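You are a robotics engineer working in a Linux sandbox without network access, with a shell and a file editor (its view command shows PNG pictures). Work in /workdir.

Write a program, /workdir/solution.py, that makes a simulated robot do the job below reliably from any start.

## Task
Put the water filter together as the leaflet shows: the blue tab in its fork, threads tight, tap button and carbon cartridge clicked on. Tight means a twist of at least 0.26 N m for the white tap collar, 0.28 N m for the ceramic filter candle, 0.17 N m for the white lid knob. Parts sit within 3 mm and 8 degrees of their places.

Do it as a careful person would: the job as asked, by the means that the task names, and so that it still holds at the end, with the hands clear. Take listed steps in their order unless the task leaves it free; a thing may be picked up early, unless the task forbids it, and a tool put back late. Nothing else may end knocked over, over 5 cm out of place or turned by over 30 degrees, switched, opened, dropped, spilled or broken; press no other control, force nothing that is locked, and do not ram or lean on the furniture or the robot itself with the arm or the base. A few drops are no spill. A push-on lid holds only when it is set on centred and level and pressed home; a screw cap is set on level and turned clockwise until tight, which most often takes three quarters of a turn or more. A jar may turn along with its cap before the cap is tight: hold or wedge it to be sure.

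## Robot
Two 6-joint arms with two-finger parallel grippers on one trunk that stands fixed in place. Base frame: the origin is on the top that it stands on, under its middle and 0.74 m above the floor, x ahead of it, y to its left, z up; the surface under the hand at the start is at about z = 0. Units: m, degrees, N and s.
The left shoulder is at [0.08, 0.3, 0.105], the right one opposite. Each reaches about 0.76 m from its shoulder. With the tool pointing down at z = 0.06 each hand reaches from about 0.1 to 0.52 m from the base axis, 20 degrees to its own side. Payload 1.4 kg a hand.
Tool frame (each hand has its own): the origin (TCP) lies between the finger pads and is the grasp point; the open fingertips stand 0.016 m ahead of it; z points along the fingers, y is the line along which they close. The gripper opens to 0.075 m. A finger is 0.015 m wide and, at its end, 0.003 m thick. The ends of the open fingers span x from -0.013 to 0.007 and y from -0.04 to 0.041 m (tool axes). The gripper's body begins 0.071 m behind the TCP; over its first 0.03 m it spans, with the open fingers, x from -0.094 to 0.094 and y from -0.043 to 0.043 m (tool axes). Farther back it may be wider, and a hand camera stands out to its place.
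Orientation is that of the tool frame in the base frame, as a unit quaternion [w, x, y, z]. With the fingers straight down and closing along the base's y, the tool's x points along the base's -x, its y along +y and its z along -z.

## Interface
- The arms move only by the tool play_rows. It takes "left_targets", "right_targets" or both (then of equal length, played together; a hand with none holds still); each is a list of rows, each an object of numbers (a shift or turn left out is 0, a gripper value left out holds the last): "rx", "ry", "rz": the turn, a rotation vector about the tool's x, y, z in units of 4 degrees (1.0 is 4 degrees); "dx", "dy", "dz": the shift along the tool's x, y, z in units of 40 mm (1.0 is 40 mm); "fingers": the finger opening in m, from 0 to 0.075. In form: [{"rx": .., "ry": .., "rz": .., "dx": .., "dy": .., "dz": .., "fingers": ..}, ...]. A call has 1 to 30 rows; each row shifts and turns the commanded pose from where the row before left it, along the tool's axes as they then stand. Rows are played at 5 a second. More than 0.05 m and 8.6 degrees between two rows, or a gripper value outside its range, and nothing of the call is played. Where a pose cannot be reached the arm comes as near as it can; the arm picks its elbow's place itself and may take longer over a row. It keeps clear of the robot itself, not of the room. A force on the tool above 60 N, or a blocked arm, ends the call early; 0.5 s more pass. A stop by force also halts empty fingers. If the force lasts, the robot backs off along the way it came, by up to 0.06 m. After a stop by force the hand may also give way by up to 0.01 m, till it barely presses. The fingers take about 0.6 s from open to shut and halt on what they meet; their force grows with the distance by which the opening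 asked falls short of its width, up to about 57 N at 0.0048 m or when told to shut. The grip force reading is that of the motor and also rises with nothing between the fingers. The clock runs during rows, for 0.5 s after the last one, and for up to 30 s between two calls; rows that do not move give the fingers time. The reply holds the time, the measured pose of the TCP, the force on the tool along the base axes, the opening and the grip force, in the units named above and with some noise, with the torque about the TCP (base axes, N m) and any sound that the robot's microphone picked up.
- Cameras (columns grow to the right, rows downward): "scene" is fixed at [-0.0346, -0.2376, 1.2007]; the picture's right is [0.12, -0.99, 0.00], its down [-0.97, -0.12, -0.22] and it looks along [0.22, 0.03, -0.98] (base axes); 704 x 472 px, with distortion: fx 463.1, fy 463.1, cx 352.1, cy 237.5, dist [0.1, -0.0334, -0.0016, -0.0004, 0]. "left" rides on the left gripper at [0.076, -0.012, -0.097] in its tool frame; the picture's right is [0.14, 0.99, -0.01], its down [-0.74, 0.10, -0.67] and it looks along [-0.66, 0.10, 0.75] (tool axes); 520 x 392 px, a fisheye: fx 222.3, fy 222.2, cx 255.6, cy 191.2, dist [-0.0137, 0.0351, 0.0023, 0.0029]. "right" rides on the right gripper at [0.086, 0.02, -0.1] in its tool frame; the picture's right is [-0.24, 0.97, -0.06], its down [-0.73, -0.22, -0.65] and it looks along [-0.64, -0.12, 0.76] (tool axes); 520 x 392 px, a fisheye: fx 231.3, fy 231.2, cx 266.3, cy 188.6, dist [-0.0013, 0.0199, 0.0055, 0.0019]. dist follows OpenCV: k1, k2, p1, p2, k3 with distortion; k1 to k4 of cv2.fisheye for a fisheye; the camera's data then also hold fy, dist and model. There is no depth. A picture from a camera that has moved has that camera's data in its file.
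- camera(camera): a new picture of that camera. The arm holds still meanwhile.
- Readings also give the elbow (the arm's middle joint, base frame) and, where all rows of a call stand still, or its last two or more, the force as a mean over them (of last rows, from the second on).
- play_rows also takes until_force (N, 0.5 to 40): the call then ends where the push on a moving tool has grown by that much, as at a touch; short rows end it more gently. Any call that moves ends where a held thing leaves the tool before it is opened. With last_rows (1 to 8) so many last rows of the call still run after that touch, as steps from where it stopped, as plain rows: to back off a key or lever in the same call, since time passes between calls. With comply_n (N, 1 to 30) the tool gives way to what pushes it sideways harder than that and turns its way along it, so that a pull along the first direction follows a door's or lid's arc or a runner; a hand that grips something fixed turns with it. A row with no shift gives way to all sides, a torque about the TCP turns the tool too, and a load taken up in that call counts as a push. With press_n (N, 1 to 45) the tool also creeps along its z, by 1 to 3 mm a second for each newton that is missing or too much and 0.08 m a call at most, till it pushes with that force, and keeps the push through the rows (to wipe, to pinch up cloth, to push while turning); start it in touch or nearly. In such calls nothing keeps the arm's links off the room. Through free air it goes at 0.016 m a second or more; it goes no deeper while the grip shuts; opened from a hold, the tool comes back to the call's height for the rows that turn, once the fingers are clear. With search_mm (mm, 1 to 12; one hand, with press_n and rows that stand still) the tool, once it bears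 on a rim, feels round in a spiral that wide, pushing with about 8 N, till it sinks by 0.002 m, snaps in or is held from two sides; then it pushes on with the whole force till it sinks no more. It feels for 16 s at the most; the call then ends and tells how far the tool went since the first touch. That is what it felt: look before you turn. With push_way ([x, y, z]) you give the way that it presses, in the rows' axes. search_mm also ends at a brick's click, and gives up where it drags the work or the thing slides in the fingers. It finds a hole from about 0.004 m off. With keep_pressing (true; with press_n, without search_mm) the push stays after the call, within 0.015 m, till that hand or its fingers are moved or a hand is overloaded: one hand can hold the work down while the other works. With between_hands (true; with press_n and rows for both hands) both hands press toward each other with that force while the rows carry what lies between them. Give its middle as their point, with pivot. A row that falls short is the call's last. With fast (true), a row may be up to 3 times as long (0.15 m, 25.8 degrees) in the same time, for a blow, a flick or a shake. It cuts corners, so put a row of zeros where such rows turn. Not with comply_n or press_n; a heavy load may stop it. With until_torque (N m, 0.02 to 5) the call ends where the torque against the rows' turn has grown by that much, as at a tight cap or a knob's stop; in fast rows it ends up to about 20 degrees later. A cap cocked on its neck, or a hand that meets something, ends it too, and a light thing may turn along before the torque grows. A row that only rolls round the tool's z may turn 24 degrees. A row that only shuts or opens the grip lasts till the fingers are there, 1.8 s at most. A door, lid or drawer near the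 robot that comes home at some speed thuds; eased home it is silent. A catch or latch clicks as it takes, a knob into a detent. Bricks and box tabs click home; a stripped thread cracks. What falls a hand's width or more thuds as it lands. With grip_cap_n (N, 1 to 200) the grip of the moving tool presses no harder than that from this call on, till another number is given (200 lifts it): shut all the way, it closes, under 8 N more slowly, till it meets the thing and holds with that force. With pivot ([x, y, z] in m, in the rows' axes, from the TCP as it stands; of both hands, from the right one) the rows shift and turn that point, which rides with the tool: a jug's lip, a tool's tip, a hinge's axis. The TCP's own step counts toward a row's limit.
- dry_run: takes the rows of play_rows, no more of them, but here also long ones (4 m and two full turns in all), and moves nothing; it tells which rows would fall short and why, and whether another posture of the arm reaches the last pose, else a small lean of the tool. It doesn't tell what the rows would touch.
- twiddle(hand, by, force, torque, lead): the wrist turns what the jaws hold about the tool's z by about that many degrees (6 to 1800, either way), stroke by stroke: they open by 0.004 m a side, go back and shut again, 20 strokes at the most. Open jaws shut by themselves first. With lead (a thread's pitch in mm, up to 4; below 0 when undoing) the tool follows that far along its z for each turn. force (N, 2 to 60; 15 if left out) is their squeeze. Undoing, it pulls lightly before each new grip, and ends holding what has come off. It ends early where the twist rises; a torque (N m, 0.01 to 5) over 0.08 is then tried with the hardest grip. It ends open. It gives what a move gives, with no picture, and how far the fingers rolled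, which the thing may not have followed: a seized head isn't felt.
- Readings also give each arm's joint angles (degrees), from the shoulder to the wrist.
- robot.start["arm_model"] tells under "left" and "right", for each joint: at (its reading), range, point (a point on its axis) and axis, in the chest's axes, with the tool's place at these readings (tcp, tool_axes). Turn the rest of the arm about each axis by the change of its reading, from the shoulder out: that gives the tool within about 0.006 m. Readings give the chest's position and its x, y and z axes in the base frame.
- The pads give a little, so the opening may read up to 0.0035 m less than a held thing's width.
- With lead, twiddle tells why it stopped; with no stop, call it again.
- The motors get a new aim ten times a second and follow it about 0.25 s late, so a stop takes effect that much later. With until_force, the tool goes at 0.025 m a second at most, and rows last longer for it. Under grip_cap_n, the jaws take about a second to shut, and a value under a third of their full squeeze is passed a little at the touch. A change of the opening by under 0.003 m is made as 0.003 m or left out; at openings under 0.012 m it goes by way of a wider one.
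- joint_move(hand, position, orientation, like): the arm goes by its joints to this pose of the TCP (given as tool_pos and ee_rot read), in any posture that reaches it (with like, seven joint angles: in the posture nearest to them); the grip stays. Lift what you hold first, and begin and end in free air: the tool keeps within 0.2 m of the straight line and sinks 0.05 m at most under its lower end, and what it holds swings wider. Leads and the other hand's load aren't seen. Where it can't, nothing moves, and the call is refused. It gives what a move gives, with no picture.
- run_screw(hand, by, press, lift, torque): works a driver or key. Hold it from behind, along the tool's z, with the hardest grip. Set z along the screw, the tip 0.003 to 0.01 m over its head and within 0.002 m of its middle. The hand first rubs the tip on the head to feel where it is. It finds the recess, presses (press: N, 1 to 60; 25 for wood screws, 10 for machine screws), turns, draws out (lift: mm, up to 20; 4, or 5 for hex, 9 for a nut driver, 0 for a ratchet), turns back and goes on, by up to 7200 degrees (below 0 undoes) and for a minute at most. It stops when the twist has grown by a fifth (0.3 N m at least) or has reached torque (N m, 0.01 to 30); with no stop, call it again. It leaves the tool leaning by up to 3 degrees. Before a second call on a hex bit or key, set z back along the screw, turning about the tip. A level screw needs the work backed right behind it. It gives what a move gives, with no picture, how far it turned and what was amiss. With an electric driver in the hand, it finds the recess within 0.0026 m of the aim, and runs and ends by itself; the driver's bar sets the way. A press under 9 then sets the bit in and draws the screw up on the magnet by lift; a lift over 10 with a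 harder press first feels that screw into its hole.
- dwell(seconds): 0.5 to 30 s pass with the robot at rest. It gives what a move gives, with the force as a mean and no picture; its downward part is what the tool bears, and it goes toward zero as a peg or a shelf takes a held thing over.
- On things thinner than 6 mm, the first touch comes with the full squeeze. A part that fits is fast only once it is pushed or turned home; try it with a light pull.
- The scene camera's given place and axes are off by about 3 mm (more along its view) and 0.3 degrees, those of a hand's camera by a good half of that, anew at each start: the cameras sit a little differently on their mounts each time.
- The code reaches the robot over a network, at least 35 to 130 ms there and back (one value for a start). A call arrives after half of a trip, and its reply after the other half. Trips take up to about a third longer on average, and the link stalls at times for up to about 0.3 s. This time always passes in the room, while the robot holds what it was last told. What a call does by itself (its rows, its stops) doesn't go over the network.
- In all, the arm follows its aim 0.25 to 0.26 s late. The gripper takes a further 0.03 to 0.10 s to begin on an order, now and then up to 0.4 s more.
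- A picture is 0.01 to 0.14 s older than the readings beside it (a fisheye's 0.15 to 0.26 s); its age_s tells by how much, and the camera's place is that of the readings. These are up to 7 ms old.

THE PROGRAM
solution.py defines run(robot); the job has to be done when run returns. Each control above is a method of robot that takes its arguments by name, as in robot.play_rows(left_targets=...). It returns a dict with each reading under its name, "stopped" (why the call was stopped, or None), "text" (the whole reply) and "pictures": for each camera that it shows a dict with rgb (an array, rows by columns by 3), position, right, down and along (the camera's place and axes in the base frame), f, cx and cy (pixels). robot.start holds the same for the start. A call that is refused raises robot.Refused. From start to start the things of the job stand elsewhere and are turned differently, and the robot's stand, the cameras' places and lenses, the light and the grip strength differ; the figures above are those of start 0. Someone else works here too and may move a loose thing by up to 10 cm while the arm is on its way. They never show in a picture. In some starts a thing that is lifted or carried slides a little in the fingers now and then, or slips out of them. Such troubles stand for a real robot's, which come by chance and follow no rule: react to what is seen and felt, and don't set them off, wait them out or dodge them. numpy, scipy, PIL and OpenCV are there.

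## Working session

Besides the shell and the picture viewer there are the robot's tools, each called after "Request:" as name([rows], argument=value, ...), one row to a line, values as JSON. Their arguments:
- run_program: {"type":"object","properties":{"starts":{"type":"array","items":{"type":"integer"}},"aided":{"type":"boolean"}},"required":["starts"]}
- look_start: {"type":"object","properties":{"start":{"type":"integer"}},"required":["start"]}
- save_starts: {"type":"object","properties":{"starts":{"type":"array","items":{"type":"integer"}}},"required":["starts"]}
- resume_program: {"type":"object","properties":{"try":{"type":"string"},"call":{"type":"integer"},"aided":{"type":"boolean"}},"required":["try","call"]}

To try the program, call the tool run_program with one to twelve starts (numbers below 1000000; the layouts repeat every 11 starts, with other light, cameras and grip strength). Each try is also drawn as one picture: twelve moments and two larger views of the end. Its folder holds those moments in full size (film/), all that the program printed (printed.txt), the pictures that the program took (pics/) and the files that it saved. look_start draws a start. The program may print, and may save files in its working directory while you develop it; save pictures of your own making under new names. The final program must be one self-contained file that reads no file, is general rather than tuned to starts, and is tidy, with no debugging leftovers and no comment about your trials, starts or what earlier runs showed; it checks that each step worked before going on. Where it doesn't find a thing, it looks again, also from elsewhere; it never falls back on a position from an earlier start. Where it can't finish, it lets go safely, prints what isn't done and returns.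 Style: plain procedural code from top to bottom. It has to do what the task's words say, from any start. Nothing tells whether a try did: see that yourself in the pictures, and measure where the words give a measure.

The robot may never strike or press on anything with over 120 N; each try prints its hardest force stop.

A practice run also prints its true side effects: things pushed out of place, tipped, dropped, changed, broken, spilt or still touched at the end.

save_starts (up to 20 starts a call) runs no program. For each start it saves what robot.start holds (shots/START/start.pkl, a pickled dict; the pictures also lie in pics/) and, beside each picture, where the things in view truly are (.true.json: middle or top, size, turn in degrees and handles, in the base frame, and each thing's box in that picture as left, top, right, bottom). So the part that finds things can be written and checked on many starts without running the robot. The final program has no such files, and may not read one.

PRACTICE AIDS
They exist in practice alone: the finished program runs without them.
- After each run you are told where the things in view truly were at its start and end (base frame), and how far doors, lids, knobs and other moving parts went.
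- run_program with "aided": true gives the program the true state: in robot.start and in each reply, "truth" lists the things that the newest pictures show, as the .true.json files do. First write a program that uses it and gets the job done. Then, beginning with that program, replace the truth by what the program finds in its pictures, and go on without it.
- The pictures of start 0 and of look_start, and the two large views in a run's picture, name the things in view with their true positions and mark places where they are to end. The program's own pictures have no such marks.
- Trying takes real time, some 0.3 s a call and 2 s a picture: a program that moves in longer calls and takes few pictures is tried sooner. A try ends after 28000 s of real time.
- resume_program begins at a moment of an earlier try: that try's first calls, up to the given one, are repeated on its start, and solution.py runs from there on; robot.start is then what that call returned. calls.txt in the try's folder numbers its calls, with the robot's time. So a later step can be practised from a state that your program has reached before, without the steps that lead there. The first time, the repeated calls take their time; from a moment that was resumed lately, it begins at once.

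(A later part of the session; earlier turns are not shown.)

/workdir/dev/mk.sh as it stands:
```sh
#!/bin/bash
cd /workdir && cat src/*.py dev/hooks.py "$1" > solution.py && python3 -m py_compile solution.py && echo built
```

```bash
cd /workdir && cat src/i_search.py src/j_hands.py src/z_run.py
```

```text
# ---------------------------------------------------------------- searching for a part that has gone astray

def grounded(places):
    """The places at the height where a thing would come to rest: on the table or on a wide part."""
    heights = np.full(places.shape[:-1], cell.errors[TABLE])
    for body in sum((placed(thing.shape, thing.pose) for thing in standing()), []):
        if "corners" in body and body["high"][0] > 60 and not body["clear"]:
            size, top = size_of(body["pose"]), body["corners"][:body["corners"][:, 0].argmax() + 1]
            radii = norm(places[..., :2] - body["pose"][:2, 3]) / size
            level = body["pose"][2, 3] + size * np.interp(np.maximum(radii, 35), top[:, 0], top[:, 1])
            heights = np.where(radii < 82, np.maximum(heights, level), heights)
    return places * (1, 1, 0) + heights[..., None] * UP


def novelty(view):
    """For each pixel of a scene view, how much it speaks for a stray part: most where something new shows,
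    less where the first view was hidden, little where this one is."""
    first = cell.first_view
    small = sum((placed(thing.shape, thing.pose) for thing in standing() if thing.shape[0]["high"][0] < 60), [])
    vacated = ndimage.binary_dilation(view.valid > first.valid, iterations=3)
    comparable = (view.unhidden & first.unhidden > 0) & (view.valid == first.valid) & ~vacated
    new = changed(view) & comparable & ~silhouette(view, placed(cell.built[:1] + cell.built[2:], cell.base.pose))
    cases = [silhouette(view, small), new & ndimage.binary_dilation(view.busy, iterations=2), view.busy & vacated & (view.valid > 0),
             new | view.busy | (view.valid == 0)]
    return np.select(cases, np.float32([0, 1, 0.6, 0.1]))


def likely_places(view, signs):
    """The places where a stray part may be; first those with the most signs of it, and near the last part seen."""
    places = grounded(MAP[::2, ::2].reshape(-1, 3))
    pixels = to_pixels(view, apply(inv(view.pose), places + 6 * UP)).reshape(-1, len(MAP[0, ::2]), 2)
    chance = sample(ndimage.gaussian_filter(signs, 4), pixels).ravel()
    able = (chance > 0.05) & (distances(STAND + cell.clutter[1:], places + 6 * UP) > 5) & (places[:, 0] > 0)
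    merit = np.where(able, 900 * np.minimum(chance, 0.4 + 0.3 * chance) - norm(places - cell.last_seen), -np.inf)
    found = []
    while merit.max() > -np.inf and len(found) < 70:
        found.append(places[merit.argmax()])
        merit[norm(places - found[-1]) < 40] = -np.inf
    return np.array(found)


def look_at(place):
    """A view of the place from the hand that gets a good one, or None."""
    tools = np.concatenate([tool_at(place, TURNS[::2], tilt) @ shift(z=-back) for tilt in (-20, 0, 20, 40) for back in (70, 130, 220)])
    around, found = obstacles(), []
    for arm in cell.arms:
        cameras = (tools @ arm.mount)[:, :3, 3]
        merit = merits(arm, tools, (0,), 75, around) - 0.04 * norm((cameras - place) * (2, 2, 1)) - 100 * bool(arm.load)
        merit -= 8 * sum(hidden(around, cameras, place + corner, 999) for corner in circle(12, 10, 3))
        found.append((merit.max(), arm, tools[merit.argmax()]))
    merit, arm, tool = max(found, key=lambda each: each[0])
    with suppress(Trouble):
        if merit > -10:
            park(other(arm))
            travel(arm, tool, 75)
            return snap(arm)


def examine(view, thing, place, doubt):
    """The best fit of the thing near the place, whichever way it rests there; or None.
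    A fit counts less if it lies far off or is mostly hidden."""
    screen, fits = screen_for(view, thing), []
    for angle in LEANS.get(thing.kind, (0,)):
        turnable = angle % 180 or thing.kind == "deck"
        for turn in range(0, 360, 20 if turnable else 360):
            pose = resting(thing.kind, place, turn, angle)
            slopes = slopes_of(lambda v: offset_of(inv(pose) @ resting(thing.kind, place + (*v[:2], 0), turn + v[2], angle)), np.zeros(3))
            found = fit(view, thing.shape, pose, slopes * (doubt, doubt, 7 if turnable else 0.01), screen)
            showing, whole = (len(visible_edges(view, thing.shape, found.pose, before)[0]) for before in (screen, []))
            found.score = found.score * min(2 * showing / whole, 1) - 0.007 * found.values @ found.values
            fits += [found] if coloured(view, thing.kind, found.pose, screen) else []
    return max(fits, key=lambda found: found.score, default=None)


def search(kind, scene):
    """Looks for a part of this kind with the hands' cameras, at the places that the scene view leaves in doubt."""
    thing, signs, most = new_thing(kind, None), novelty(scene), LEAST + 0.08
    places = likely_places(scene, signs)

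    def merit(found):
        if not (found and apart(kind, found.pose)):
            return 0
        return found.score + 0.2 * sample(signs, to_pixels(scene, apply(inv(scene.pose) @ found.pose, skin(thing.shape)))[None]).mean()

    for _ in range(12):
        if most > GOOD or not len(places):
            break
        view, near = look_at(places[0]), norm(places - places[0]) < 75
        for place in places[near] if view else ():
            if most < GOOD and merit(found := examine(view, thing, place, 11)) > most - 0.05:
                place = grounded(place_of(kind, found.pose))
                if merit(found := (nearer := look_at(place)) and examine(nearer, thing, place, 5)) > most:
                    thing.pose, most = found.pose, merit(found)
        places = places[~near]
    if thing.pose is not None:
        cell.things.append(thing)
        under = distances(placed(thing.shape, thing.pose), MAP + place_of(kind, thing.pose) * UP + 3 * UP) < 14
        cell.clutter[0] = heap((cell.clutter[0]["map"] == 0) & ~under, 45)


# ---------------------------------------------------------------- picking up and setting down

STIFFNESS = np.radians([350, 350, 350, 15, 15, 12]) * 1000  # of the joints, in N mm a degree


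def push_way(arm, way=-UP):
    """This direction of the room in the axes of the arm's rows."""
    here, there = links(arm, joints_for(arm, np.array([shift(*way * step) @ true_tool(arm) for step in (0, 10)])))[3]
    step = (inv(here) @ there)[:3, 3]
    return (step / norm(step)).tolist()


def press(arm, force, rows):
    """Goes down till the hand pushes with this light force. Gives how far it sank."""
    before = true_tool(arm)[2, 3]
    play(arm, [row()] * rows, press_n=force, push_way=push_way(arm))
    return before - true_tool(arm)[2, 3]


def strain(arm, joints, point, force):
    """By how much the soft joints give at these readings, when the hand pushes on the point with this force."""
    held = apply(inv(true_tool(arm, joints)), point)
    return np.degrees(force @ slopes_of(lambda q: apply(true_tool(arm, q), held), joints)) / STIFFNESS


def bear(arm, point, force, turns, way=-UP, **options):
    """Pushes squarely on the point while the hand swings round it through these turns; the push stays on.
    The joints are sent on by as much as they give. Tells whether a torque ended the swing."""
    joints = joints_for(arm, shift(*point) @ spin("z", np.array(turns, float)) @ shift(*-point) @ true_tool(arm))
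    strained = np.clip([q + strain(arm, q, point, force * way / norm(way)) for q in joints], LOW, HIGH)
    stopped = play(arm, rows_through(arm, strained), press_n=force - 2.5, push_way=push_way(arm, way), **options)
    arm.strain = 0.0 if stopped else strained[-1] - joints[-1]
    return stopped


def lower(arm, goal, force=4):
    """Lets the hand down gently to the goal's height, or till it rests. Gives how far above the goal it ends."""
    for _ in range(6):
        left = true_tool(arm)[2, 3] - goal[2, 3]
        rows = int(np.clip(left / 2 + 3, 4, 30))
        sunk = press(arm, force, rows)
        if left - sunk < 0.5 or sunk < 0.2 * rows:
            break
    return true_tool(arm)[2, 3] - goal[2, 3]


def grip(arm, kind, slanting=False):
    set_fingers(arm, 0, 4, grip_cap_n=PARTS[kind].squeeze)
    if not (-19 if PARTS[kind].flat else -7) < arm.opening - PARTS[kind].width * cell.size < (22 if slanting else 4):
        raise Trouble(f"the fingers missed the {kind}")


def go_above(thing, plan):
    """Takes the hand above its grasp, by eye. Tells whether the plan still holds there."""
    arm, planned = plan.arm, thing.pose

    def above(height):
        return shift(z=height) @ grasp_of(thing.kind, thing.pose, plan.pick, plan.tilt, plan.way)

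    park(other(arm))
    travel(arm, above(HOVER), open_width(thing.kind, plan.way))
    watch(thing, 8)
    for count in range(4):
        view, cell.last_seen = snap(arm), place_of(thing.kind, thing.pose)
        found = locate(view, thing)
        rival = not count and thing.kind in LEANS and examine(view, thing, place_of(thing.kind, thing.pose), 5 if found else 15)
        if rival and rival.score > max(GOOD - 0.05, found.score + 0.08 if found else 0):  # it rests another way
            thing.pose = rival.pose
            return False
        if not found:
            cell.things.remove(thing)
            cell.mistaken.append(thing)
            raise Lost(f"the {thing.kind} is not where it was seen")
        off = offset_of(inv(planned) @ thing.pose)
        margin = joint_margin(joints_for(arm, np.array([above(0), above(HOVER)]))).min()
        if norm(off[:3]) > (16 if plan.merit > 20 else 6) or norm(off[3:]) > 8 or margin < 0:
            return False
        if norm(true_tool(arm)[:2, 3] - above(0)[:2, 3]) < 4:
            break
        move(arm, above(HOVER * 0.8))
    return not barred(arm, above(0))


def take(thing, plan):
    """Goes down on the thing from above it, grips it and lifts it. For a flat thing, the fingers feel for the table."""
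    arm, spec = plan.arm, PARTS[thing.kind]
    aim = grasp = grasp_of(thing.kind, thing.pose, plan.pick, plan.tilt, plan.way)
    if spec.flat and thing is not cell.loose:
        move(arm, shift(z=4) @ grasp, 8.0)
        aim = shift(z=lower(arm, shift(z=-6) @ grasp, 3) - 6) @ grasp
        if norm((true_tool(arm) - aim)[:3, 3]) > 1.2:
            hop(arm, aim)
    else:
        move(arm, grasp, 8.0)
        settle(arm, grasp @ shift(z=2 * spec.flat), 0.8)
    off = offset_of(inv(true_tool(arm)) @ aim)
    thing.hold = nudge(off * (1, 0, 1, 0, 1, 0)) @ inv(grasp) @ thing.pose @ spin("z", plan.pick)
    thing.grasped = thing.hold = thing.hold @ spin("z", -plan.pick * (thing.kind == "deck"))
    grip(arm, thing.kind, plan.way % 180)
    arm.load = thing
    rise(arm, HOVER)
    if not holds(arm):
        raise Lost(f"the {thing.kind} did not come along")


def holds(arm):
    """Whether the hand still has its load. A thin wall is not felt between the fingers, so it has to show."""
    spec = arm.load and PARTS[arm.load.kind]
    if spec and not (check_hold(snap(arm)) if spec.aside else arm.opening > 0.3 * spec.width):
        lose(arm.load)
    return bool(arm.load)


def let_go(arm, height=HOVER):
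    set_fingers(arm, arm.opening + 13, 3)
    arm.load = None
    rise(arm, height)


def set_down(arm, pose, turn):
    """Sets the load down on the table at this pose, with the hand at this turn round it."""
    thing = arm.load
    for _ in range(2):
        goal = pose @ spin("z", turn * (thing.kind != "deck")) @ inv(thing.hold)
        travel(arm, shift(z=25) @ goal)
        before = thing.hold
        check_hold(snap(arm))
        if norm(offset_of(inv(before) @ thing.hold)) < 4:
            break
    lower(arm, shift(z=-5) @ goal)
    thing.pose, thing.stopovers = pose, thing.stopovers + 1
    let_go(arm)
    view = snap(arm)
    if lies(pose) and (found := examine(view, thing, place_of(thing.kind, pose), 10)) and found.score > LEAST:
        thing.pose = found.pose
    watch(thing, 3)
    locate(view, thing)


def drag(thing):
    """Drags a part out of a corner, if the fingertips get there."""
    cell.last_seen, cell.mistaken = place_of(thing.kind, thing.pose), cell.mistaken + [thing]
    if not (plan := best_drag(thing)):
        return
    arm, hand, way = plan
    park(other(arm))
    travel(arm, shift(*place_of(thing.kind, thing.pose) + 20 * UP) @ hand, 0)
    watch(thing, 5)
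    if locate(snap(arm), thing):
        start = shift(*place_of(thing.kind, thing.pose)) @ hand
        settle(arm, shift(z=12) @ start, 1)
        lower(arm, shift(z=-6) @ start, 2)
        path = joints_for(arm, line(true_tool(arm), shift(*way) @ true_tool(arm), 3.0))
        play(arm, rows_through(arm, path), press_n=2, push_way=push_way(arm))
        rise(arm, HOVER)


def fetch(kind, goal):
    """Picks up a part of this kind so that it can be put at the goal, by way of a stopover if need be."""
    for _ in range(12):
        if not any(thing.kind == kind for thing in cell.things):
            raise Lost(f"no {kind} is to be seen")
        thing, plan, stopover = next_carry(kind, goal)
        if not plan:
            drag(thing)
            raise Lost(f"the {lose(thing)} lay where no hand could grip it")
        if stopover is None and not plan.arm.calibrated:
            calibrate(plan.arm)
        if go_above(thing, plan):
            take(thing, plan)
            if stopover is None:
                return plan
            set_down(plan.arm, stopover, plan.put)
    raise Trouble(f"the {kind} cannot be picked up")


# ---------------------------------------------------------------- the job

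ATTEMPTS = 8
STEPS = [(kind, stud) for kind in PARTS if kind in MARKS for stud in range(MARKS[kind][0])]


def begin(robot):
    set_up(robot)
    cell.clutter = [box((-100, 900), (-1200, 1200), (-10, 130)), box((600, 900), (-1200, 1200), (0, 400))]
    for arm in cell.arms:
        rise(arm, 50)
    survey()
    if not cell.base:
        raise Trouble("the filter's base is not to be seen")
    cell.studs = sorted(STUDS, key=lambda stud: -sum(norm(apply(cell.base.pose, (*stud, 0)) - arm.foot[:3, 3]) for arm in cell.arms))


def put_aside(arm):
    """Sets the load down on the bare table."""
    thing = arm.load
    turns = np.zeros(1) if lies(thing.pose) or thing.kind == "deck" else TURNS
    for pose in free_places(thing):
        merit = merits(arm, pose @ spin("z", turns) @ inv(thing.hold), (0, HOVER), arm.opening + 13, obstacles())
        if merit.max() > 8:
            return set_down(arm, pose, turns[merit.argmax()])
    raise Trouble(f"there is no room to set the {thing.kind} down")


def lift_hands():
    """Opens the hands that hold nothing, and lifts both clear."""
    for arm in cell.arms:
        if not holds(arm):
            set_fingers(arm, arm.opening + 13, 3)
        rise(arm, min(130 if arm.load else 60, max(340 - true_tool(arm)[2, 3], 30)))


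def find_again(kinds):
    """Looks over the table, and searches for a part of each of these kinds if one is missing."""
    scene = survey()
    for kind in kinds:
        if cell.base and missing(kind):
            search(kind, scene)
            cell.mistaken, cell.toppled = [], cell.toppled - {kind}


def recover(kind):
    """After a mishap: lifts the hands clear, finds what has gone astray and sets down what a hand still holds."""
    lift_hands()
    find_again([kind] * (not cell.loose))
    for arm in cell.arms:
        if arm.load:
            put_aside(arm)


def do_step(kind, stud):
    """Fits one part, with some more tries if anything goes wrong."""
    seat = seat_of(kind, stud)
    for attempt in range(ATTEMPTS):
        try:
            if attempt:
                recover(kind)
            if not cell.base:
                raise Lost("the filter's base is not to be seen")
            if cell.loose and inspect(kind, seat) is None:
                find_again([kind])
                cell.loose = cell.loose if missing(kind) else None
            show_on_filter(cell.loose and kind, seat)
            return fasten(kind, seat, None if cell.loose else place(kind, seat))
        except Trouble as trouble:
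            print(f"{kind}: {trouble}")
    raise Trouble(f"the {kind} could not be fitted")


def finish():
    """Sets down what a hand still holds and takes both hands away."""
    lift_hands()
    for arm in cell.arms:
        if arm.load:
            put_aside(arm)
        park(arm)


def run(robot):
    try:
        begin(robot)
        for kind, stud in STEPS:
            do_step(kind, stud)
        print("The filter is put together.")
    except Trouble as trouble:
        print(f"Stopped: {trouble}. Not done:", ", ".join(kind for kind, _ in STEPS[len(cell.fitted):]))
    try:
        finish()
    except Trouble as trouble:
        print(f"The hands stay where they are: {trouble}")
```

```bash
cd /workdir && cat src/k_build.py; cat /tmp/a.txt /tmp/b.txt
```

```text
# ---------------------------------------------------------------- building the filter

# the twist that is tight, the push while tightening, and the degrees after which the thread must have run out
TWISTS = {"collar": (0.26, 9, 1200), "candle": (0.28, 24, 1200), "knob": (0.17, 18, 1900)}
WIDE, CLICKING = ("deck", "tank", "lid"), ("button", "carbon")
CLICKS = (20, 28, 35, 42, 47.5)
PUSHES = {"button": (6, CLICKS), "carbon": (6, CLICKS), "seal": (22.6, (8, 11, 15, 20, 26)), "spindle": (0, (6,)),
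          "washer": (18, (7, 12)), "sleeve": (40, (6, 9))}  # the opening of the fingers that push a part home, and the forces


def seated(arm, seat):
    """The tool's pose with its load in the seat."""
    return cell.base.pose @ seat @ inv(arm.load.hold)


def load_offset(arm, seat, joints=None):
    """How the load stands off the seat: a shift and a turn in the seat's axes."""
    return offset_of(inv(cell.base.pose @ seat) @ true_tool(arm, joints) @ arm.load.hold)


def off_seat(arm, seat):
    """Looks how the load stands off the seat."""
    if not check_hold(see_base(arm)):
        raise Trouble(f"the {arm.load.kind} does not show in the fingers")
    return load_offset(arm, seat)


def align(arm, seat, height):
    """Brings the load to this height above the seat, by eye. A small part in a leaning hand slides ahead
    when it lands, so it is brought in a little short."""
    bottom = (true_tool(arm) @ arm.load.hold)[:3, 3]
    giving = true_tool(arm, arm.joints - strain(arm, arm.joints, bottom, -5 * UP)) @ arm.load.hold
    slide = (inv(cell.base.pose @ seat)[:3, :3] @ (giving[:3, 3] - bottom))[:2]
    seat = seat @ shift(*-0.3 * slide * max(1 - 6 / norm(slide), 0) * (arm.load.kind in TWISTS))
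    for count, gain in enumerate((1, 1, 0.6, 0.5)):
        off = off_seat(arm, seat)
        if count and norm(off[:2]) < 0.7 and norm(off[3:]) < 1 and (arm.load.kind != "deck" or abs(off[5]) < 0.3):
            break
        hop(arm, shift(z=height + 3 * (count == 0)) @ seated(arm, seat @ shift(*off[:2] * (1 - gain))))


def goes_in(offs):
    """For offsets from a seat (x, y, turn): the chances that the part's rim, and that the deck's tab, go in."""
    return expit(5 - 4.5 * norm(offs[..., :2])), expit(5 - 4.5 * np.abs(offs[..., 1] + 1.7 * offs[..., 2]))


def felt_side(arm, seat, free_force, free_torque):
    """Toward which side a wide load is off, by where it bears on the rim: a vector in the seat's axes."""
    lever = (true_tool(arm) - true_tool(arm) @ arm.load.hold)[:3, 3]
    force = arm.force - free_force
    bears = np.cross(UP, 1000 * (arm.torque - free_torque) + np.cross(lever, force)) / max(force[2], 2)
    side = (inv(cell.base.pose @ seat)[:3, :3] @ bears)[:2] / max(norm(bears), 60)
    return side * (-1 if arm.load.kind == "tank" else 1)


def peck(arm, seat):
    """Sets the load down again and again, each time where it is likeliest to go in, till it does."""
    kind, spec = arm.load.kind, PARTS[arm.load.kind]
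    counts = np.array([1, 1, kind == "deck"])
    rng = np.random.default_rng(len(arm.shunned))
    errors = rng.standard_t(4, (2000, 3)) * (1.0, 1.0, 0.5) * counts  # that the eye may make
    belief = np.ones(len(errors))
    for _ in range(16):
        before, free = arm.joints, (arm.force, arm.torque)
        if lower(arm, seated(arm, seat)) < 0.75 * spec.caught * cell.size and norm(load_offset(arm, seat)[:2]) < 5:
            return
        side, off = felt_side(arm, seat, *free) * (kind in WIDE), off_seat(arm, seat)
        if off[2] < spec.caught and norm(off[:2]) > 7:
            raise Trouble(f"the {kind} slid past its place")
        if off[2] < spec.caught:
            return
        place, rests = cell.base.pose @ seat, off[[0, 1, 5]] * counts
        landed = load_offset(arm, seat, before)[[0, 1, 5]] * counts
        offs = np.linspace(landed, rests, 7)[1:, None] + errors
        rim, tab = goes_in(offs)
        belief *= 1.15 - (rim * tab ** counts[2]).max(0)
        belief *= np.exp(2 * ((1 - rim[-1]) * (offs[-1, :, :2] @ side) / norm(offs[-1, :, :2]) + counts[2] * rim[-1] * side[0]))
        aims = -rng.choice(errors, 300, p=belief / belief.sum())
        rim, tab = goes_in(aims[:, None] + errors)
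        x, y, turn = aims[((rim * tab ** counts[2]) @ belief).argmax()] - (0.7 * landed + 0.3 * rests)
        hop(arm, place @ shift(x, y, 7) @ spin("z", turn) @ inv(place) @ true_tool(arm))
    arm.shunned.append((arm.joints, 20, 10))
    raise Trouble(f"the {kind} does not go into its place")


def put_in(arm, seat):
    """Lowers the load into its place, as far as it goes with a light push."""
    spec = PARTS[arm.load.kind]
    height = (spec.rim - spec.seat) * cell.size + 4
    travel(arm, shift(z=height + 9) @ seated(arm, seat))
    if arm.load.kind == "tank":  # it passes the candles with room to spare, and the deck shows only from lower down
        settle(arm, shift(z=height + 9) @ seated(arm, seat), 2)
        height = 10
        if press(arm, 4, 30) < 65:
            raise Lost("the tank does not pass the candles")
    align(arm, seat, height)
    if arm.load.kind != "seal":
        return peck(arm, seat)
    lower(arm, seated(arm, seat), 2)  # it is squashed in the fingers, so it is laid on top of the neck and let spring back
    play(arm, [row(fingers=opening) for opening in np.arange(arm.opening, 31 * cell.size, 3.1)[1:] for _ in range(2)])


def fingertips(seat):
    """A function that gives the tool's pose with its fingertips at a height above the seat."""
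    return lambda turn, tilt, height=0: (cell.base.pose @ seat @ spin("z", turn) @ shift(z=height) @ grow(1 / cell.size)
                                         @ spin("y", -tilt) @ DOWN @ shift(-5.5, 0, -16))


def start_seal(seat):
    """Works the seal onto the top of the tap's neck. The tap's body is as wide as the seal, so fingers that shut
    on it bring the seal to the middle. Then they press it level with the neck's top."""
    tips, wide = fingertips(seat), PARTS["seal"].width * cell.size + 8
    arm, tilt, turn, stroke = best_hand(tips, (8, 14, 20, 28), (-6, 15, 36), wide, True)
    turns = turn - np.linspace(0, min(stroke, 100), 3)
    park(other(arm))
    travel(arm, tips(turn, tilt, 36), wide)
    if askew(seat_fit(see_base(arm), "seal", seat)):
        return
    for turn in turns:
        move(arm, tips(turn, tilt, -6) @ shift(3), 8)
        play(arm, [row(fingers=0)] * 3 + [row(fingers=wide)] * 2, grip_cap_n=5)
    for turn in turns[::-2]:
        rise(arm, tips(turn, tilt, 34)[2, 3] - true_tool(arm)[2, 3])
        move(arm, tips(turn, tilt, 34))
        set_fingers(arm, 19 * cell.size, 3, grip_cap_n=200)
        if askew(seat_fit(see_base(arm), "seal", seat)):
            break
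        hop(arm, tips(turn, tilt, 28))
        lower(arm, tips(turn, tilt, 16), 4)
    rise(arm, 20)


def push_home(kind, seat):
    """Pushes the part down with the fingertips, harder and harder; one that clicks on, till it clicks. Gives the arm."""
    opening, forces = PUSHES[kind]
    tips, start = fingertips(seat @ shift(z=SHAPES[kind][0]["high"][2])), PARTS[kind].caught + 4
    arm, tilt, turn, _ = best_hand(tips, (8, 14, 20, 28, 36, 44), (0, start + 12), opening + 3, False)
    park(other(arm))
    travel(arm, tips(turn, tilt, start + 12))
    if askew(seat_fit(see_base(arm), kind, seat)):
        return arm
    set_fingers(arm, opening * cell.size, 3, grip_cap_n=200)
    settle(arm, tips(turn, tilt, start), 0.4)
    inward = -apply(cell.base.pose, seat[:3, 3] * (1, 1, 0)) + cell.base.pose[:3, 3]
    if lower(arm, tips(turn, tilt), 5) > 8 and kind == "seal":  # a fingertip rests on the neck
        play(arm, [row(fingers=arm.opening + 3.1)] * 12, press_n=4, push_way=push_way(arm))
        lower(arm, tips(turn, tilt), 5)
    for force in forces:
        bear(arm, apply(true_tool(arm), (5.5, 0, 16)), force, [0] * 5, inward / 650 - UP)
        if clicked() or kind not in CLICKING and true_tool(arm)[2, 3] < tips(turn, tilt, 1)[2, 3]:
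            break
    rise(arm, HOVER)
    set_fingers(arm, 45, 2)
    return arm


def clicked():
    return "snap" in cell.heard or "click" in cell.heard


def twist(arm, kind, seat, degrees, firmly=False):
    """Turns the part in the fingers clockwise, by this much at most. Tells whether it is tight now.
    For the last bit, or all the way if firmly, the hand bears down hard, so that nothing turns along."""
    tight, hard_push, _ = TWISTS[kind]
    start, push = true_tool(arm), hard_push if firmly else 7
    centre = np.r_[apply(cell.base.pose, seat[:3, 3])[:2], apply(start, (0, 0, 8))[2]]
    bear(arm, centre, push, [0])
    if not bear(arm, centre, push, np.linspace(0, -degrees, int(degrees / 7.5) + 2)[1:], until_torque=0.55 * tight):
        return False
    for count in range(20):
        felt = (arm.torque + np.cross(true_tool(arm)[:3, 3] - centre, arm.force) / 1000)[2]
        wanting = 1.4 * tight + 0.05 - felt
        if count and wanting < 0:
            return True
        if -offset_of(true_tool(arm) @ inv(start))[5] > degrees - 4 or count > 3 and felt < 0.6 * tight:
            break
        bear(arm, centre, hard_push, [-np.clip(1 + 10 * wanting, 1.5, 3.5) * (count > 0)] * 3)
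    return False


def wall_grasp(arm, around):
    """The arm's best pinch on the base's wall, well clear of the shape around: its turn, tilt and way; or None."""
    options = [(tilt, way) for tilt in PARTS["base's wall"].tilts for way in (0, 180)]
    tools = np.array([grasp_of("base's wall", cell.base.pose, TURNS, tilt, way) for tilt, way in options])
    merit = merits(arm, tools, (0, HOVER), 30, obstacles() + around)
    merit += 0.05 * norm(tools[..., :3, 3] - apply(cell.base.pose, (0, TAP_Y, 0)))
    i, j = np.unravel_index(merit.argmax(), merit.shape)
    return (TURNS[j], *options[i]) if merit.max() > 12 else None


def hold_base(arm, around):
    """The arm holds the base by its wall, so that it cannot swing round its tap."""
    if not (pinch := wall_grasp(arm, around)):
        return park(arm)
    if not arm.calibrated:
        calibrate(arm)
    travel(arm, shift(z=HOVER) @ grasp_of("base's wall", cell.base.pose, *pinch), 30)
    see_base(arm)
    move(arm, shift(z=HOVER * 0.8) @ grasp_of("base's wall", cell.base.pose, *pinch))
    settle(arm, grasp_of("base's wall", cell.base.pose, *pinch), 1)
    grip(arm, "base's wall")


def screw(kind, seat):
    """Screws the part down, stroke by stroke, till it is tight. Gives the arm."""
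    name = "candle's top" if kind == "candle" else kind
    width = PARTS[name].width * cell.size

    def grasp(turn, tilt, height=3):
        return grasp_of(name, cell.base.pose @ seat @ shift(z=height), turn, tilt)

    arm, tilt, turn, stroke = best_hand(grasp, PARTS[name].tilts, (0, 20), width + 14, True)
    if kind == "collar":
        postures = joints_for(arm, grasp(turn - np.linspace(0, stroke, 4), tilt, 15))
        hold_base(other(arm), sum((arm_shape(arm, joints) for joints in postures), []))
    else:
        park(other(arm))
    travel(arm, grasp(turn, tilt, 30), width + 14)
    before, height = cell.base.pose, 5
    for done in np.arange(0, TWISTS[kind][2] + 900, stroke):
        loosen(BASE, (1, 1, 1))
        off = seat_fit(see_base(arm), kind, seat)
        height = height if off is None else np.clip(off[2] - 2, 3, 12)
        dragged = -offset_of(inv(before) @ cell.base.pose)[5]
        if dragged > 40:
            break
        rows = rows_through(arm, joints_for(arm, line(true_tool(arm), grasp(turn, tilt, height), 8.0)))
        play(arm, rows + [row(), row(fingers=width - 8)], grip_cap_n=200)
        if not width - 5 < arm.opening < width + 4:
            raise Trouble(f"the fingers missed the {kind}")
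        if twist(arm, kind, seat, stroke, dragged > 8 or done > TWISTS[kind][2]):
            for hand in (arm, other(arm)) if kind == "collar" else (arm,):
                let_go(hand)
            return arm
        rows, arm.strain = easing(arm) + [row(fingers=width + 14)], 0.0
        back = offset_of(grasp(turn, tilt) @ inv(true_tool(arm)))[5]
        turns = np.linspace(turn - back, turn, int(abs(back) / 14) + 2)[1:]
        play(arm, rows + rows_through(arm, joints_for(arm, grasp(turns, tilt, height + 1)), pace=1.8), fast=True)
    rise(arm, HOVER)
    raise Trouble(f"the {kind} does not get tight")


def present(view, kind, found, screen):
    """Whether a fit on the filter is borne out: by its colour, or because the edges that the part would hide don't show."""
    if PARTS[kind].flat:
        return coloured(view, kind, found.pose, screen)
    edges = visible_edges(view, cell.built, cell.base.pose, screen)
    behind = hidden(placed(SHAPES[kind], found.pose), apply(cell.base.pose, edges[0]), view.pose[:3, 3])
    return found.score > agreement(view, [each[behind] for each in edges], cell.base.pose) + 0.08


def seat_fit(view, kind, seat):
    """How far the part sits off its seat, as a shift and a turn; None if it shows neither there nor stuck above it."""
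    screen, best, most = screen_for(view, cell.base) + placed(cell.built, cell.base.pose), None, LEAST
    spread = np.array([1.0, 1.0, 3, 1.5, 1.5, 3 if kind == "deck" else 0.01] if kind in WIDE else [0.7, 0.7, 4, 3, 3, 0.01])
    guesses = [shift(z=height) for height in np.arange(0, PARTS[kind].caught + 3, 9)]
    guesses += [spin("z", turn) @ shift(4.5, 0, 13) @ spin("y", 48) @ spin("z", -turn) for turn in TURNS[::4] if kind == "seal"]
    for number, guess in enumerate(guesses):
        found = fit(view, SHAPES[kind], cell.base.pose @ seat @ guess, spread * (2, 2, 1, 3, 3, 1) ** np.sign(number), screen)
        off, merit = offset_of(inv(cell.base.pose @ seat) @ found.pose), found.score - 0.08 * (number > 0)
        if merit > most and off[2] > -6 and present(view, kind, found, screen):
            best, most = off, merit
    return best


def seat_check(arm, kind, seat):
    loosen(BASE, (1.5, 1.5, 1))
    view = snap(arm)
    locate(view, cell.base)
    return seat_fit(view, kind, seat)


def askew(off):
    return off is not None and norm(off[3:5]) > 28


def sits(off):
    return off is not None and abs(off[2]) < 2.4 and norm(off[3:5]) < 7


def inspect(kind, seat, arm=None):
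    """Looks how the part sits: from where this arm is, and unless it sits well, from two other sides."""
    tips = fingertips(seat @ shift(z=SHAPES[kind][0]["high"][2] + PARTS[kind].caught + 14))
    show_on_filter(kind, seat)
    offs = [seat_check(arm, kind, seat)] if arm else []
    if not any(map(sits, offs)):
        with suppress(Trouble):
            arm, tilt, turn, stroke = best_hand(tips, (20, 32, 44, 56, 68), (0,), 45, True)
            park(other(arm))
            for turn in (turn, turn - stroke):
                travel(arm, tips(turn, tilt), 45)
                offs.append(seat_check(arm, kind, seat))
    offs = [off for off in offs if off is not None]
    return np.median(offs, 0) if offs else None


def show_on_filter(kind=None, seat=None):
    """Gives the filter the shape of what is built, and of a part that rests on it still loose."""
    loose = placed(SHAPES[kind], seat @ shift(z=0 if cell.loose.fast else 3)) if kind else []
    cell.base.shape, cell.base.cover = cell.built + loose, loose * (kind in WIDE)
    cell.base.face = cell.built[cell.covered:] + loose * (kind in TWISTS)


def add_to_filter(kind, seat, off):
    """From now on the part belongs to the filter's shape. What comes on a wide part goes by where that part lies."""
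    if kind in WIDE:
        play_in_seat = shift(*off[:2]) @ spin("z", off[5])
        cell.base.pose, cell.built = cell.base.pose @ play_in_seat, placed(cell.built, inv(play_in_seat))
    cell.covered = len(cell.built) if kind in ("deck", "lid") else cell.covered
    cell.built = cell.built + placed(SHAPES[kind], seat)
    cell.fitted, cell.loose = cell.fitted + [kind], None
    show_on_filter()


def place(kind, seat):
    """Brings a part to its seat and lets go of it, after a first stroke if it is one to screw on. Gives the arm."""
    plan = fetch(kind, cell.base.pose @ seat)
    arm, cell.heard = plan.arm, ""
    loosen(BASE, (0.4, 0.4, 0.15))
    put_in(arm, seat @ spin("z", plan.put * (kind != "deck")))
    cell.things.remove(arm.load)
    cell.loose, arm.load = arm.load, None
    cell.loose.fast = twist(arm, kind, seat, plan.stroke) if kind in TWISTS else kind in CLICKING and clicked()
    show_on_filter(kind, seat)
    let_go(arm)
    return arm


def take_off(seat, off):
    """Takes a part that sits badly off the filter again."""
    thing = cell.loose
    thing.pose, thing.fast = cell.base.pose @ seat @ nudge([*off[:3], *off[3:] * 42 / max(norm(off[3:]), 42)]), False
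    show_on_filter()
    plan = planner(thing, thing.pose, cell.base.pose @ seat, True)(thing.pose)
    if plan and thing.kind not in TWISTS:
        park(other(plan.arm))
        travel(plan.arm, shift(z=HOVER) @ grasp_of(thing.kind, thing.pose, plan.pick, plan.tilt, plan.way), open_width(thing.kind))
        take(thing, plan)
        cell.things.append(thing)
        cell.loose = None


def fasten(kind, seat, arm):
    """Screws or clicks the part on, or pushes it down if it sticks, and checks that it sits in its place."""
    thing, clicks = cell.loose, kind in CLICKING
    for count in range(3):
        if kind in TWISTS and not thing.fast:
            arm, thing.fast = screw(kind, seat), True
        elif kind in PUSHES and not thing.fast and (count or clicks or kind == "seal"):
            if kind == "seal":
                start_seal(seat)
            arm, thing.fast = push_home(kind, seat), clicks and clicked()
        off = inspect(kind, seat, arm)
        if thing.fast and (off is None or off[2] < 4) or sits(off) and (not clicks or count == 2):
            return add_to_filter(kind, seat, off)
        if off is None:
            raise Lost(f"the {kind} does not show in its place")
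        if kind not in PUSHES or askew(off):
            break
    take_off(seat, off)
    raise Trouble(f"the {kind} did not sit well")
53 0 81s size 0.972+-2.4 -> 0.988 [-4. -0. -3.] 0.0
53 1 76s size 0.991+-8.9 -> 0.990 [-2.  1. -3.] 0.0
35 0 71s size 0.969+-2.5 -> 0.998 [-4. -1. -1.] -0.0
35 1 73s size 1.069+-8.9 -> 1.005 [-1.  1. -3.] -0.0
18 0 73s size 0.981+-2.5 -> 0.991 [-2. -2. -0.] -1.0
18 1 70s size 0.982+-8.9 -> 0.990 [-4. -2.  0.] -0.0
42 0 81s size 0.963+-2.4 -> 0.988 [-1. -1. -3.] -0.0
54 0 81s size 0.981+-2.5 -> 0.997 [ 2. -2. -2.] -0.0
54 1 74s size 1.014+-8.9 -> 0.998 [ 1. -1. -2.] -1.0
38 0 70s size 0.978+-2.3 -> 0.994 [-1. -0. -3.] -1.0
38 1 65s size 1.085+-8.9 -> 0.997 [-0.  1. -4.] -1.0
36 0 74s size 0.984+-2.3 -> 0.999 [-0. -2. -1.] -1.0
36 1 74s size 1.004+-8.9 -> 1.002 [ 2. -2. -1.] -0.0
30 0 65s size 0.976+-2.4 -> 0.984 [ 1. -0. -1.] -1.0
```

```bash
cd /workdir && kill -- -$(cat /tmp/bash_jobs.1000/8b68ad3185fe/pid) 2>/dev/null; cat exp/full.py; cat dev/hooks.py; mkdir -p old/v12 && cp src/*.py old/v12/; dev/mk.sh exp/full.py && python3 -c "import ast;ast.parse(open('solution.py').read());print('ok')"
```

```text
def experiment(robot):
    import traceback
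    begin(robot);failed=[]
    for i,(kind,stud) in enumerate(STEPS):
        if kind in('collar','button') and 'spindle' in failed or kind=='button' and 'collar' in failed or kind=='carbon' and 'mineral' in failed: continue
        try: steps(i,i+1)
        except Exception as e:
            failed.append(kind);P('FAILED',kind,repr(e))
            if not isinstance(e,Trouble): traceback.print_exc(file=sys.stdout)
            if kind in WIDE or len(failed)>3: break
            if any(a.load for a in cell.arms): recover(kind)
            else:
                for a in cell.arms: set_fingers(a,60);rise(a,50)
            cell.loose=None;show_on_filter()
    P('END failed',failed)
    for arm in cell.arms: park(arm)
ATTEMPTS=3;DEV.more=False


# ================================================================ DEV HOOKS
import pickle,json,sys,time
np.set_printoptions(precision=1,suppress=True,linewidth=200)
NAMES={'filter base':'base','red tap seal':'seal','tap spindle':'spindle','mineral stone cartridge':'mineral','candle deck':'deck','black rubber washer':'washer','blue mesh sleeve':'sleeve','clear upper tank':'tank','blue filter lid':'lid','white tap collar':'collar','blue tap button':'button','black carbon cartridge':'carbon','ceramic filter candle':'candle','white lid knob':'knob'}
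DEV=SimpleNamespace(crops=[],tags=[],n=0,truth=[],fits=[],spent={},calls=0,t0=time.time())
def P(*a):
    print(f"[{DEV.calls}|{cell.reply.get('time_s',0):.0f}]",*[round(x,2) if isinstance(x,(float,np.floating)) else x for x in a])
def dev_crop(v,items,size=300,margin=12):
    px=[project(v,Q,e[0],e[1])[0] for Q,e in items if len(e[0])] or [np.zeros((1,2))];al=np.concatenate(px);al=al[sample(v.valid,al[None])[0]>0]
    if len(al)<3: al=np.array([[0,0],v.valid.shape[::-1]])
    c=(al.max(0)+al.min(0))/2;r=(al.max(0)-al.min(0)).max()/2+margin;z=size/2/r
    M=np.array([[-z,0,z*c[0]+size/2],[0,-z,z*c[1]+size/2]]) if v.model=='fisheye' else np.array([[z,0,-z*c[0]+size/2],[0,z,-z*c[1]+size/2]])
    im=cv2.warpAffine(np.clip(v.rgb*190,0,255).astype(np.uint8),M,(size,size),flags=cv2.INTER_CUBIC)
    for p in px:
        for u in p@M[:,:2].T+M[:,2]: cv2.circle(im,tuple(np.round(np.clip(u,-999,999)*8).astype(int).tolist()),6,(255,0,0),-1,cv2.LINE_AA,3)
    return im
_fit=fit
def fit(view,shape,pose,spread,screen):
    f=_fit(view,shape,pose,spread,screen)
    if view.model=='fisheye':
        who=sys._getframe(1).f_code.co_name
        im=dev_crop(view,[(f.pose,visible_edges(view,shape,f.pose,screen))])
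        cv2.putText(im,f"{len(DEV.crops)} c{DEV.calls} {who[:8]} {f.score:.2f} v{norm(f.values):.1f}",(2,12),0,0.42,(255,255,0),1)
        DEV.crops.append(im)
        DEV.fits.append(dict(call=DEV.calls,pic=DEV.n,cam=view.pose.copy(),shape=shape,pose=pose,spread=spread,screen=screen,found=f,who=sys._getframe(2).f_code.co_name if who=='best_fit' else who,truth=DEV.truth))
    return f
def dev_save():
    for k in range(0,len(DEV.crops),20):
        ims=DEV.crops[k:k+20];W=np.zeros((300*((len(ims)+4)//5),1500,3),np.uint8)
        for i,im in enumerate(ims): W[i//5*300:i//5*300+300,i%5*300:i%5*300+300]=im
        cv2.imwrite(f'fits{k//20:02d}.jpg',W[:,:,::-1],[cv2.IMWRITE_JPEG_QUALITY,88])
class Spy:
    def __init__(s,r): s.r=r;s.start=r.start;s.Refused=r.Refused;DEV.truth=r.start.get('truth',[])
    def __getattr__(s,k):
        def call(**kw):
            DEV.calls+=1;t=time.time();t1=cell.reply['time_s'] if hasattr(cell,'reply') else 0;out=getattr(s.r,k)(**kw)
            key=k+('+press' if 'press_n' in kw else '')+('+load' if any(a.load for a in cell.arms) and k!='camera' else '');e=DEV.spent.setdefault(key,[0,0,0]);e[0]+=1;e[1]+=time.time()-t;e[2]+=out.get('time_s',t1)-t1
            if out.get('truth'): DEV.truth=out['truth']
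            DEV.n+=k=='camera'
            odd=[l for l in out['text'].split('\n') if l.strip() and not l.startswith(('time_s','left_','right_','left joints','right joints','chest ','stops so','every row'))]
            odd+=[f'{q}={out[q]}' for q in out if q not in('stopped','text','truth','pictures') and not q.startswith(('time_s','left','right','chest ','stop','every row'))]
            if k!='camera' and (odd or out['stopped']): P('  >>',(' | '.join(odd) or out['stopped']).replace("; the commanded pose now lies on the row's line, as far along as the tool got",'')[:330])
            return out
        return call
def truth(kind):
    return [(np.array(t['centre'])*1000,t['tilt'],t['yaw'],t['foot_top_z']) for t in DEV.truth if NAMES.get(t['name'])==kind]
def the(kind): return [t for t in cell.things if t.kind==kind][0]
def keep(name='state.pkl',**more):
    pickle.dump({k:v for k,v in vars(cell).items() if k not in('robot','reply')}|{'dev':dict(calls=DEV.calls,truth=DEV.truth,**more)},open(f'{name}','wb'));P('KEPT',name)
def restore(robot,path):
    vars(cell).update(pickle.load(open('/workdir/runs/'+path,'rb')));[vars(t).setdefault('cover',[]) for t in cell.things+[cell.loose] if t];cell.robot=robot;note(robot.start);DEV.calls=cell.dev['calls'];DEV.truth=DEV.truth or cell.dev['truth'];return cell.dev
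def brief(x):
    if isinstance(x,SimpleNamespace):
        if getattr(x,'pose',0) is None: return x.kind
        if hasattr(x,'merit'): return f'plan({x.arm.name} w{x.way} t{x.tilt:.0f} {x.pick:.0f}>{x.put:.0f} s{x.stroke} m{x.merit:.0f})'
        if hasattr(x,'score'): return f'fit({x.score:.2f} v{norm(x.values):.1f} l{lean(x.pose):.0f})'
        if hasattr(x,'kind'): return f'{x.kind}{x.pose[:3,3].round()}'
        return getattr(x,'name','view')
    if isinstance(x,np.ndarray): return str((x[:3,3] if x.shape==(4,4) else x).round(1)) if x.size<17 else 'arr'
    if isinstance(x,(float,np.floating)): return f'{x:.1f}'
    if isinstance(x,(tuple,list)): return '('+' '.join(map(brief,x))+')'
    return 'fn' if callable(x) else str(x)[:30]
def trace(name,extra=None):
    f=globals()[name]
    def g(*a,**k):
        out=f(*a,**k);P(name,*[brief(x) for x in a],*[f'{q}={brief(v)}' for q,v in k.items()],'->',brief(out),*([extra(*a)] if extra else []));return out
    globals()[name]=g
def arm_state(arm,*a): return f'F{arm.force} T{np.round(arm.torque,2).tolist()} o{arm.opening:.1f} z{true_tool(arm)[2,3]:.1f}'
def base_truth():
    t=truth('base')
    if not t: return ''
    return f'base est {cell.base.pose[:3,3]} {bearing(cell.base.pose[:3,0]):.1f} size {cell.size:.3f} true {t[0][0]} tilt {t[0][1]} yaw {t[0][2]} {t[0][3]}'
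for _n,_e in (('next_carry',None),('look_at',None),('examine',None),('search',lambda k,p:f'{[(brief(t),round(lean(t.pose))) for t in cell.things if t.kind==k]} true {truth(k)}'),('wall_grasp',None),('best_drag',None),('drag',lambda t:truth(t.kind)),('take_off',None),('go_above',None),('lower',arm_state),('grip',arm_state),('barred',None),('best_hand',None),('seat_check',None),('set_down',None),('calibrate',lambda a:base_truth()),
              ('check_hold',lambda v:f'slid {offset_of(inv(v.arm.load.grasped)@v.arm.load.hold)}'),
              ('survey',lambda *a:f'missing {[k for k in MARKS if missing(k)]}')): trace(_n,_e)
_run=globals().get('run')
def run(robot):
    import traceback
    real=sys.stdout;sys.stdout=open('log.txt','w',buffering=1)
    try: experiment(Spy(robot))
    except Exception as e:
        traceback.print_exc(file=sys.stdout);print(repr(e)[:100],file=real)
    finally:
        pickle.dump(DEV.fits,open('fits.pkl','wb'))
        dev_save();print('real',round(time.time()-DEV.t0),'cpu',round(time.process_time()),{k:[round(x) for x in e] for k,e in DEV.spent.items()})
def steps(first,last):
    for i in range(first,last):
        P('=== STEP',i,STEPS[i]);do_step(*STEPS[i]);P(base_truth(),truth(STEPS[i][0]));keep(f's{i+1}.pkl')
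_place=place
def place(kind,seat):
    out=_place(kind,seat)
    keep(f'p{len(cell.fitted)}.pkl',arm=out.name)
    return out
trace('off_seat');trace('felt_side')
_see_base=see_base
def see_base(arm):
    v=_see_base(arm);fr=sys._getframe(1)
    if fr.f_code.co_name=='screw':
        kind,seat=fr.f_locals['kind'],fr.f_locals['seat']
        f=_fit(v,SHAPES[kind],cell.base.pose@seat,[0.7,0.7,4,3,3,0.01],screen_for(v,cell.base)+placed(cell.built,cell.base.pose))
        P('  part',round(f.score,2),offset_of(inv(cell.base.pose@seat)@f.pose)[:5],'base',cell.base.pose[:3,3],round(bearing(cell.base.pose[:3,0]),1),[(t[0].tolist(),t[2]) for t in truth('deck')+[x for x in truth(kind) if x[0][2]>70]])
    return v
_bear=bear
def bear(arm,point,force,turns,*a,**k):
    t=true_tool(arm);out=_bear(arm,point,force,turns,*a,**k)
    P('  bear',force,round(turns[-1],1),'moved',apply(true_tool(arm)@inv(t),point)-point,offset_of(true_tool(arm)@inv(t))[3:],arm_state(arm),np.round(arm.strain,0) if force>10 else '')
    return out
import os
START=int(os.getcwd().split('start')[-1]) if 'start' in os.getcwd() else -1
for _k,_s in SHAPES.items():
    for _i,_b in enumerate(_s): _b['id']=(_k,_i)
_peck=peck
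def peck(arm,seat):
    _peck(arm,seat)
    P('IN by readings',offset_of(inv(cell.base.pose@seat)@true_tool(arm)@arm.load.hold))
    if DEV.more: off_seat(arm,seat)
DEV.more=True
built
ok
```

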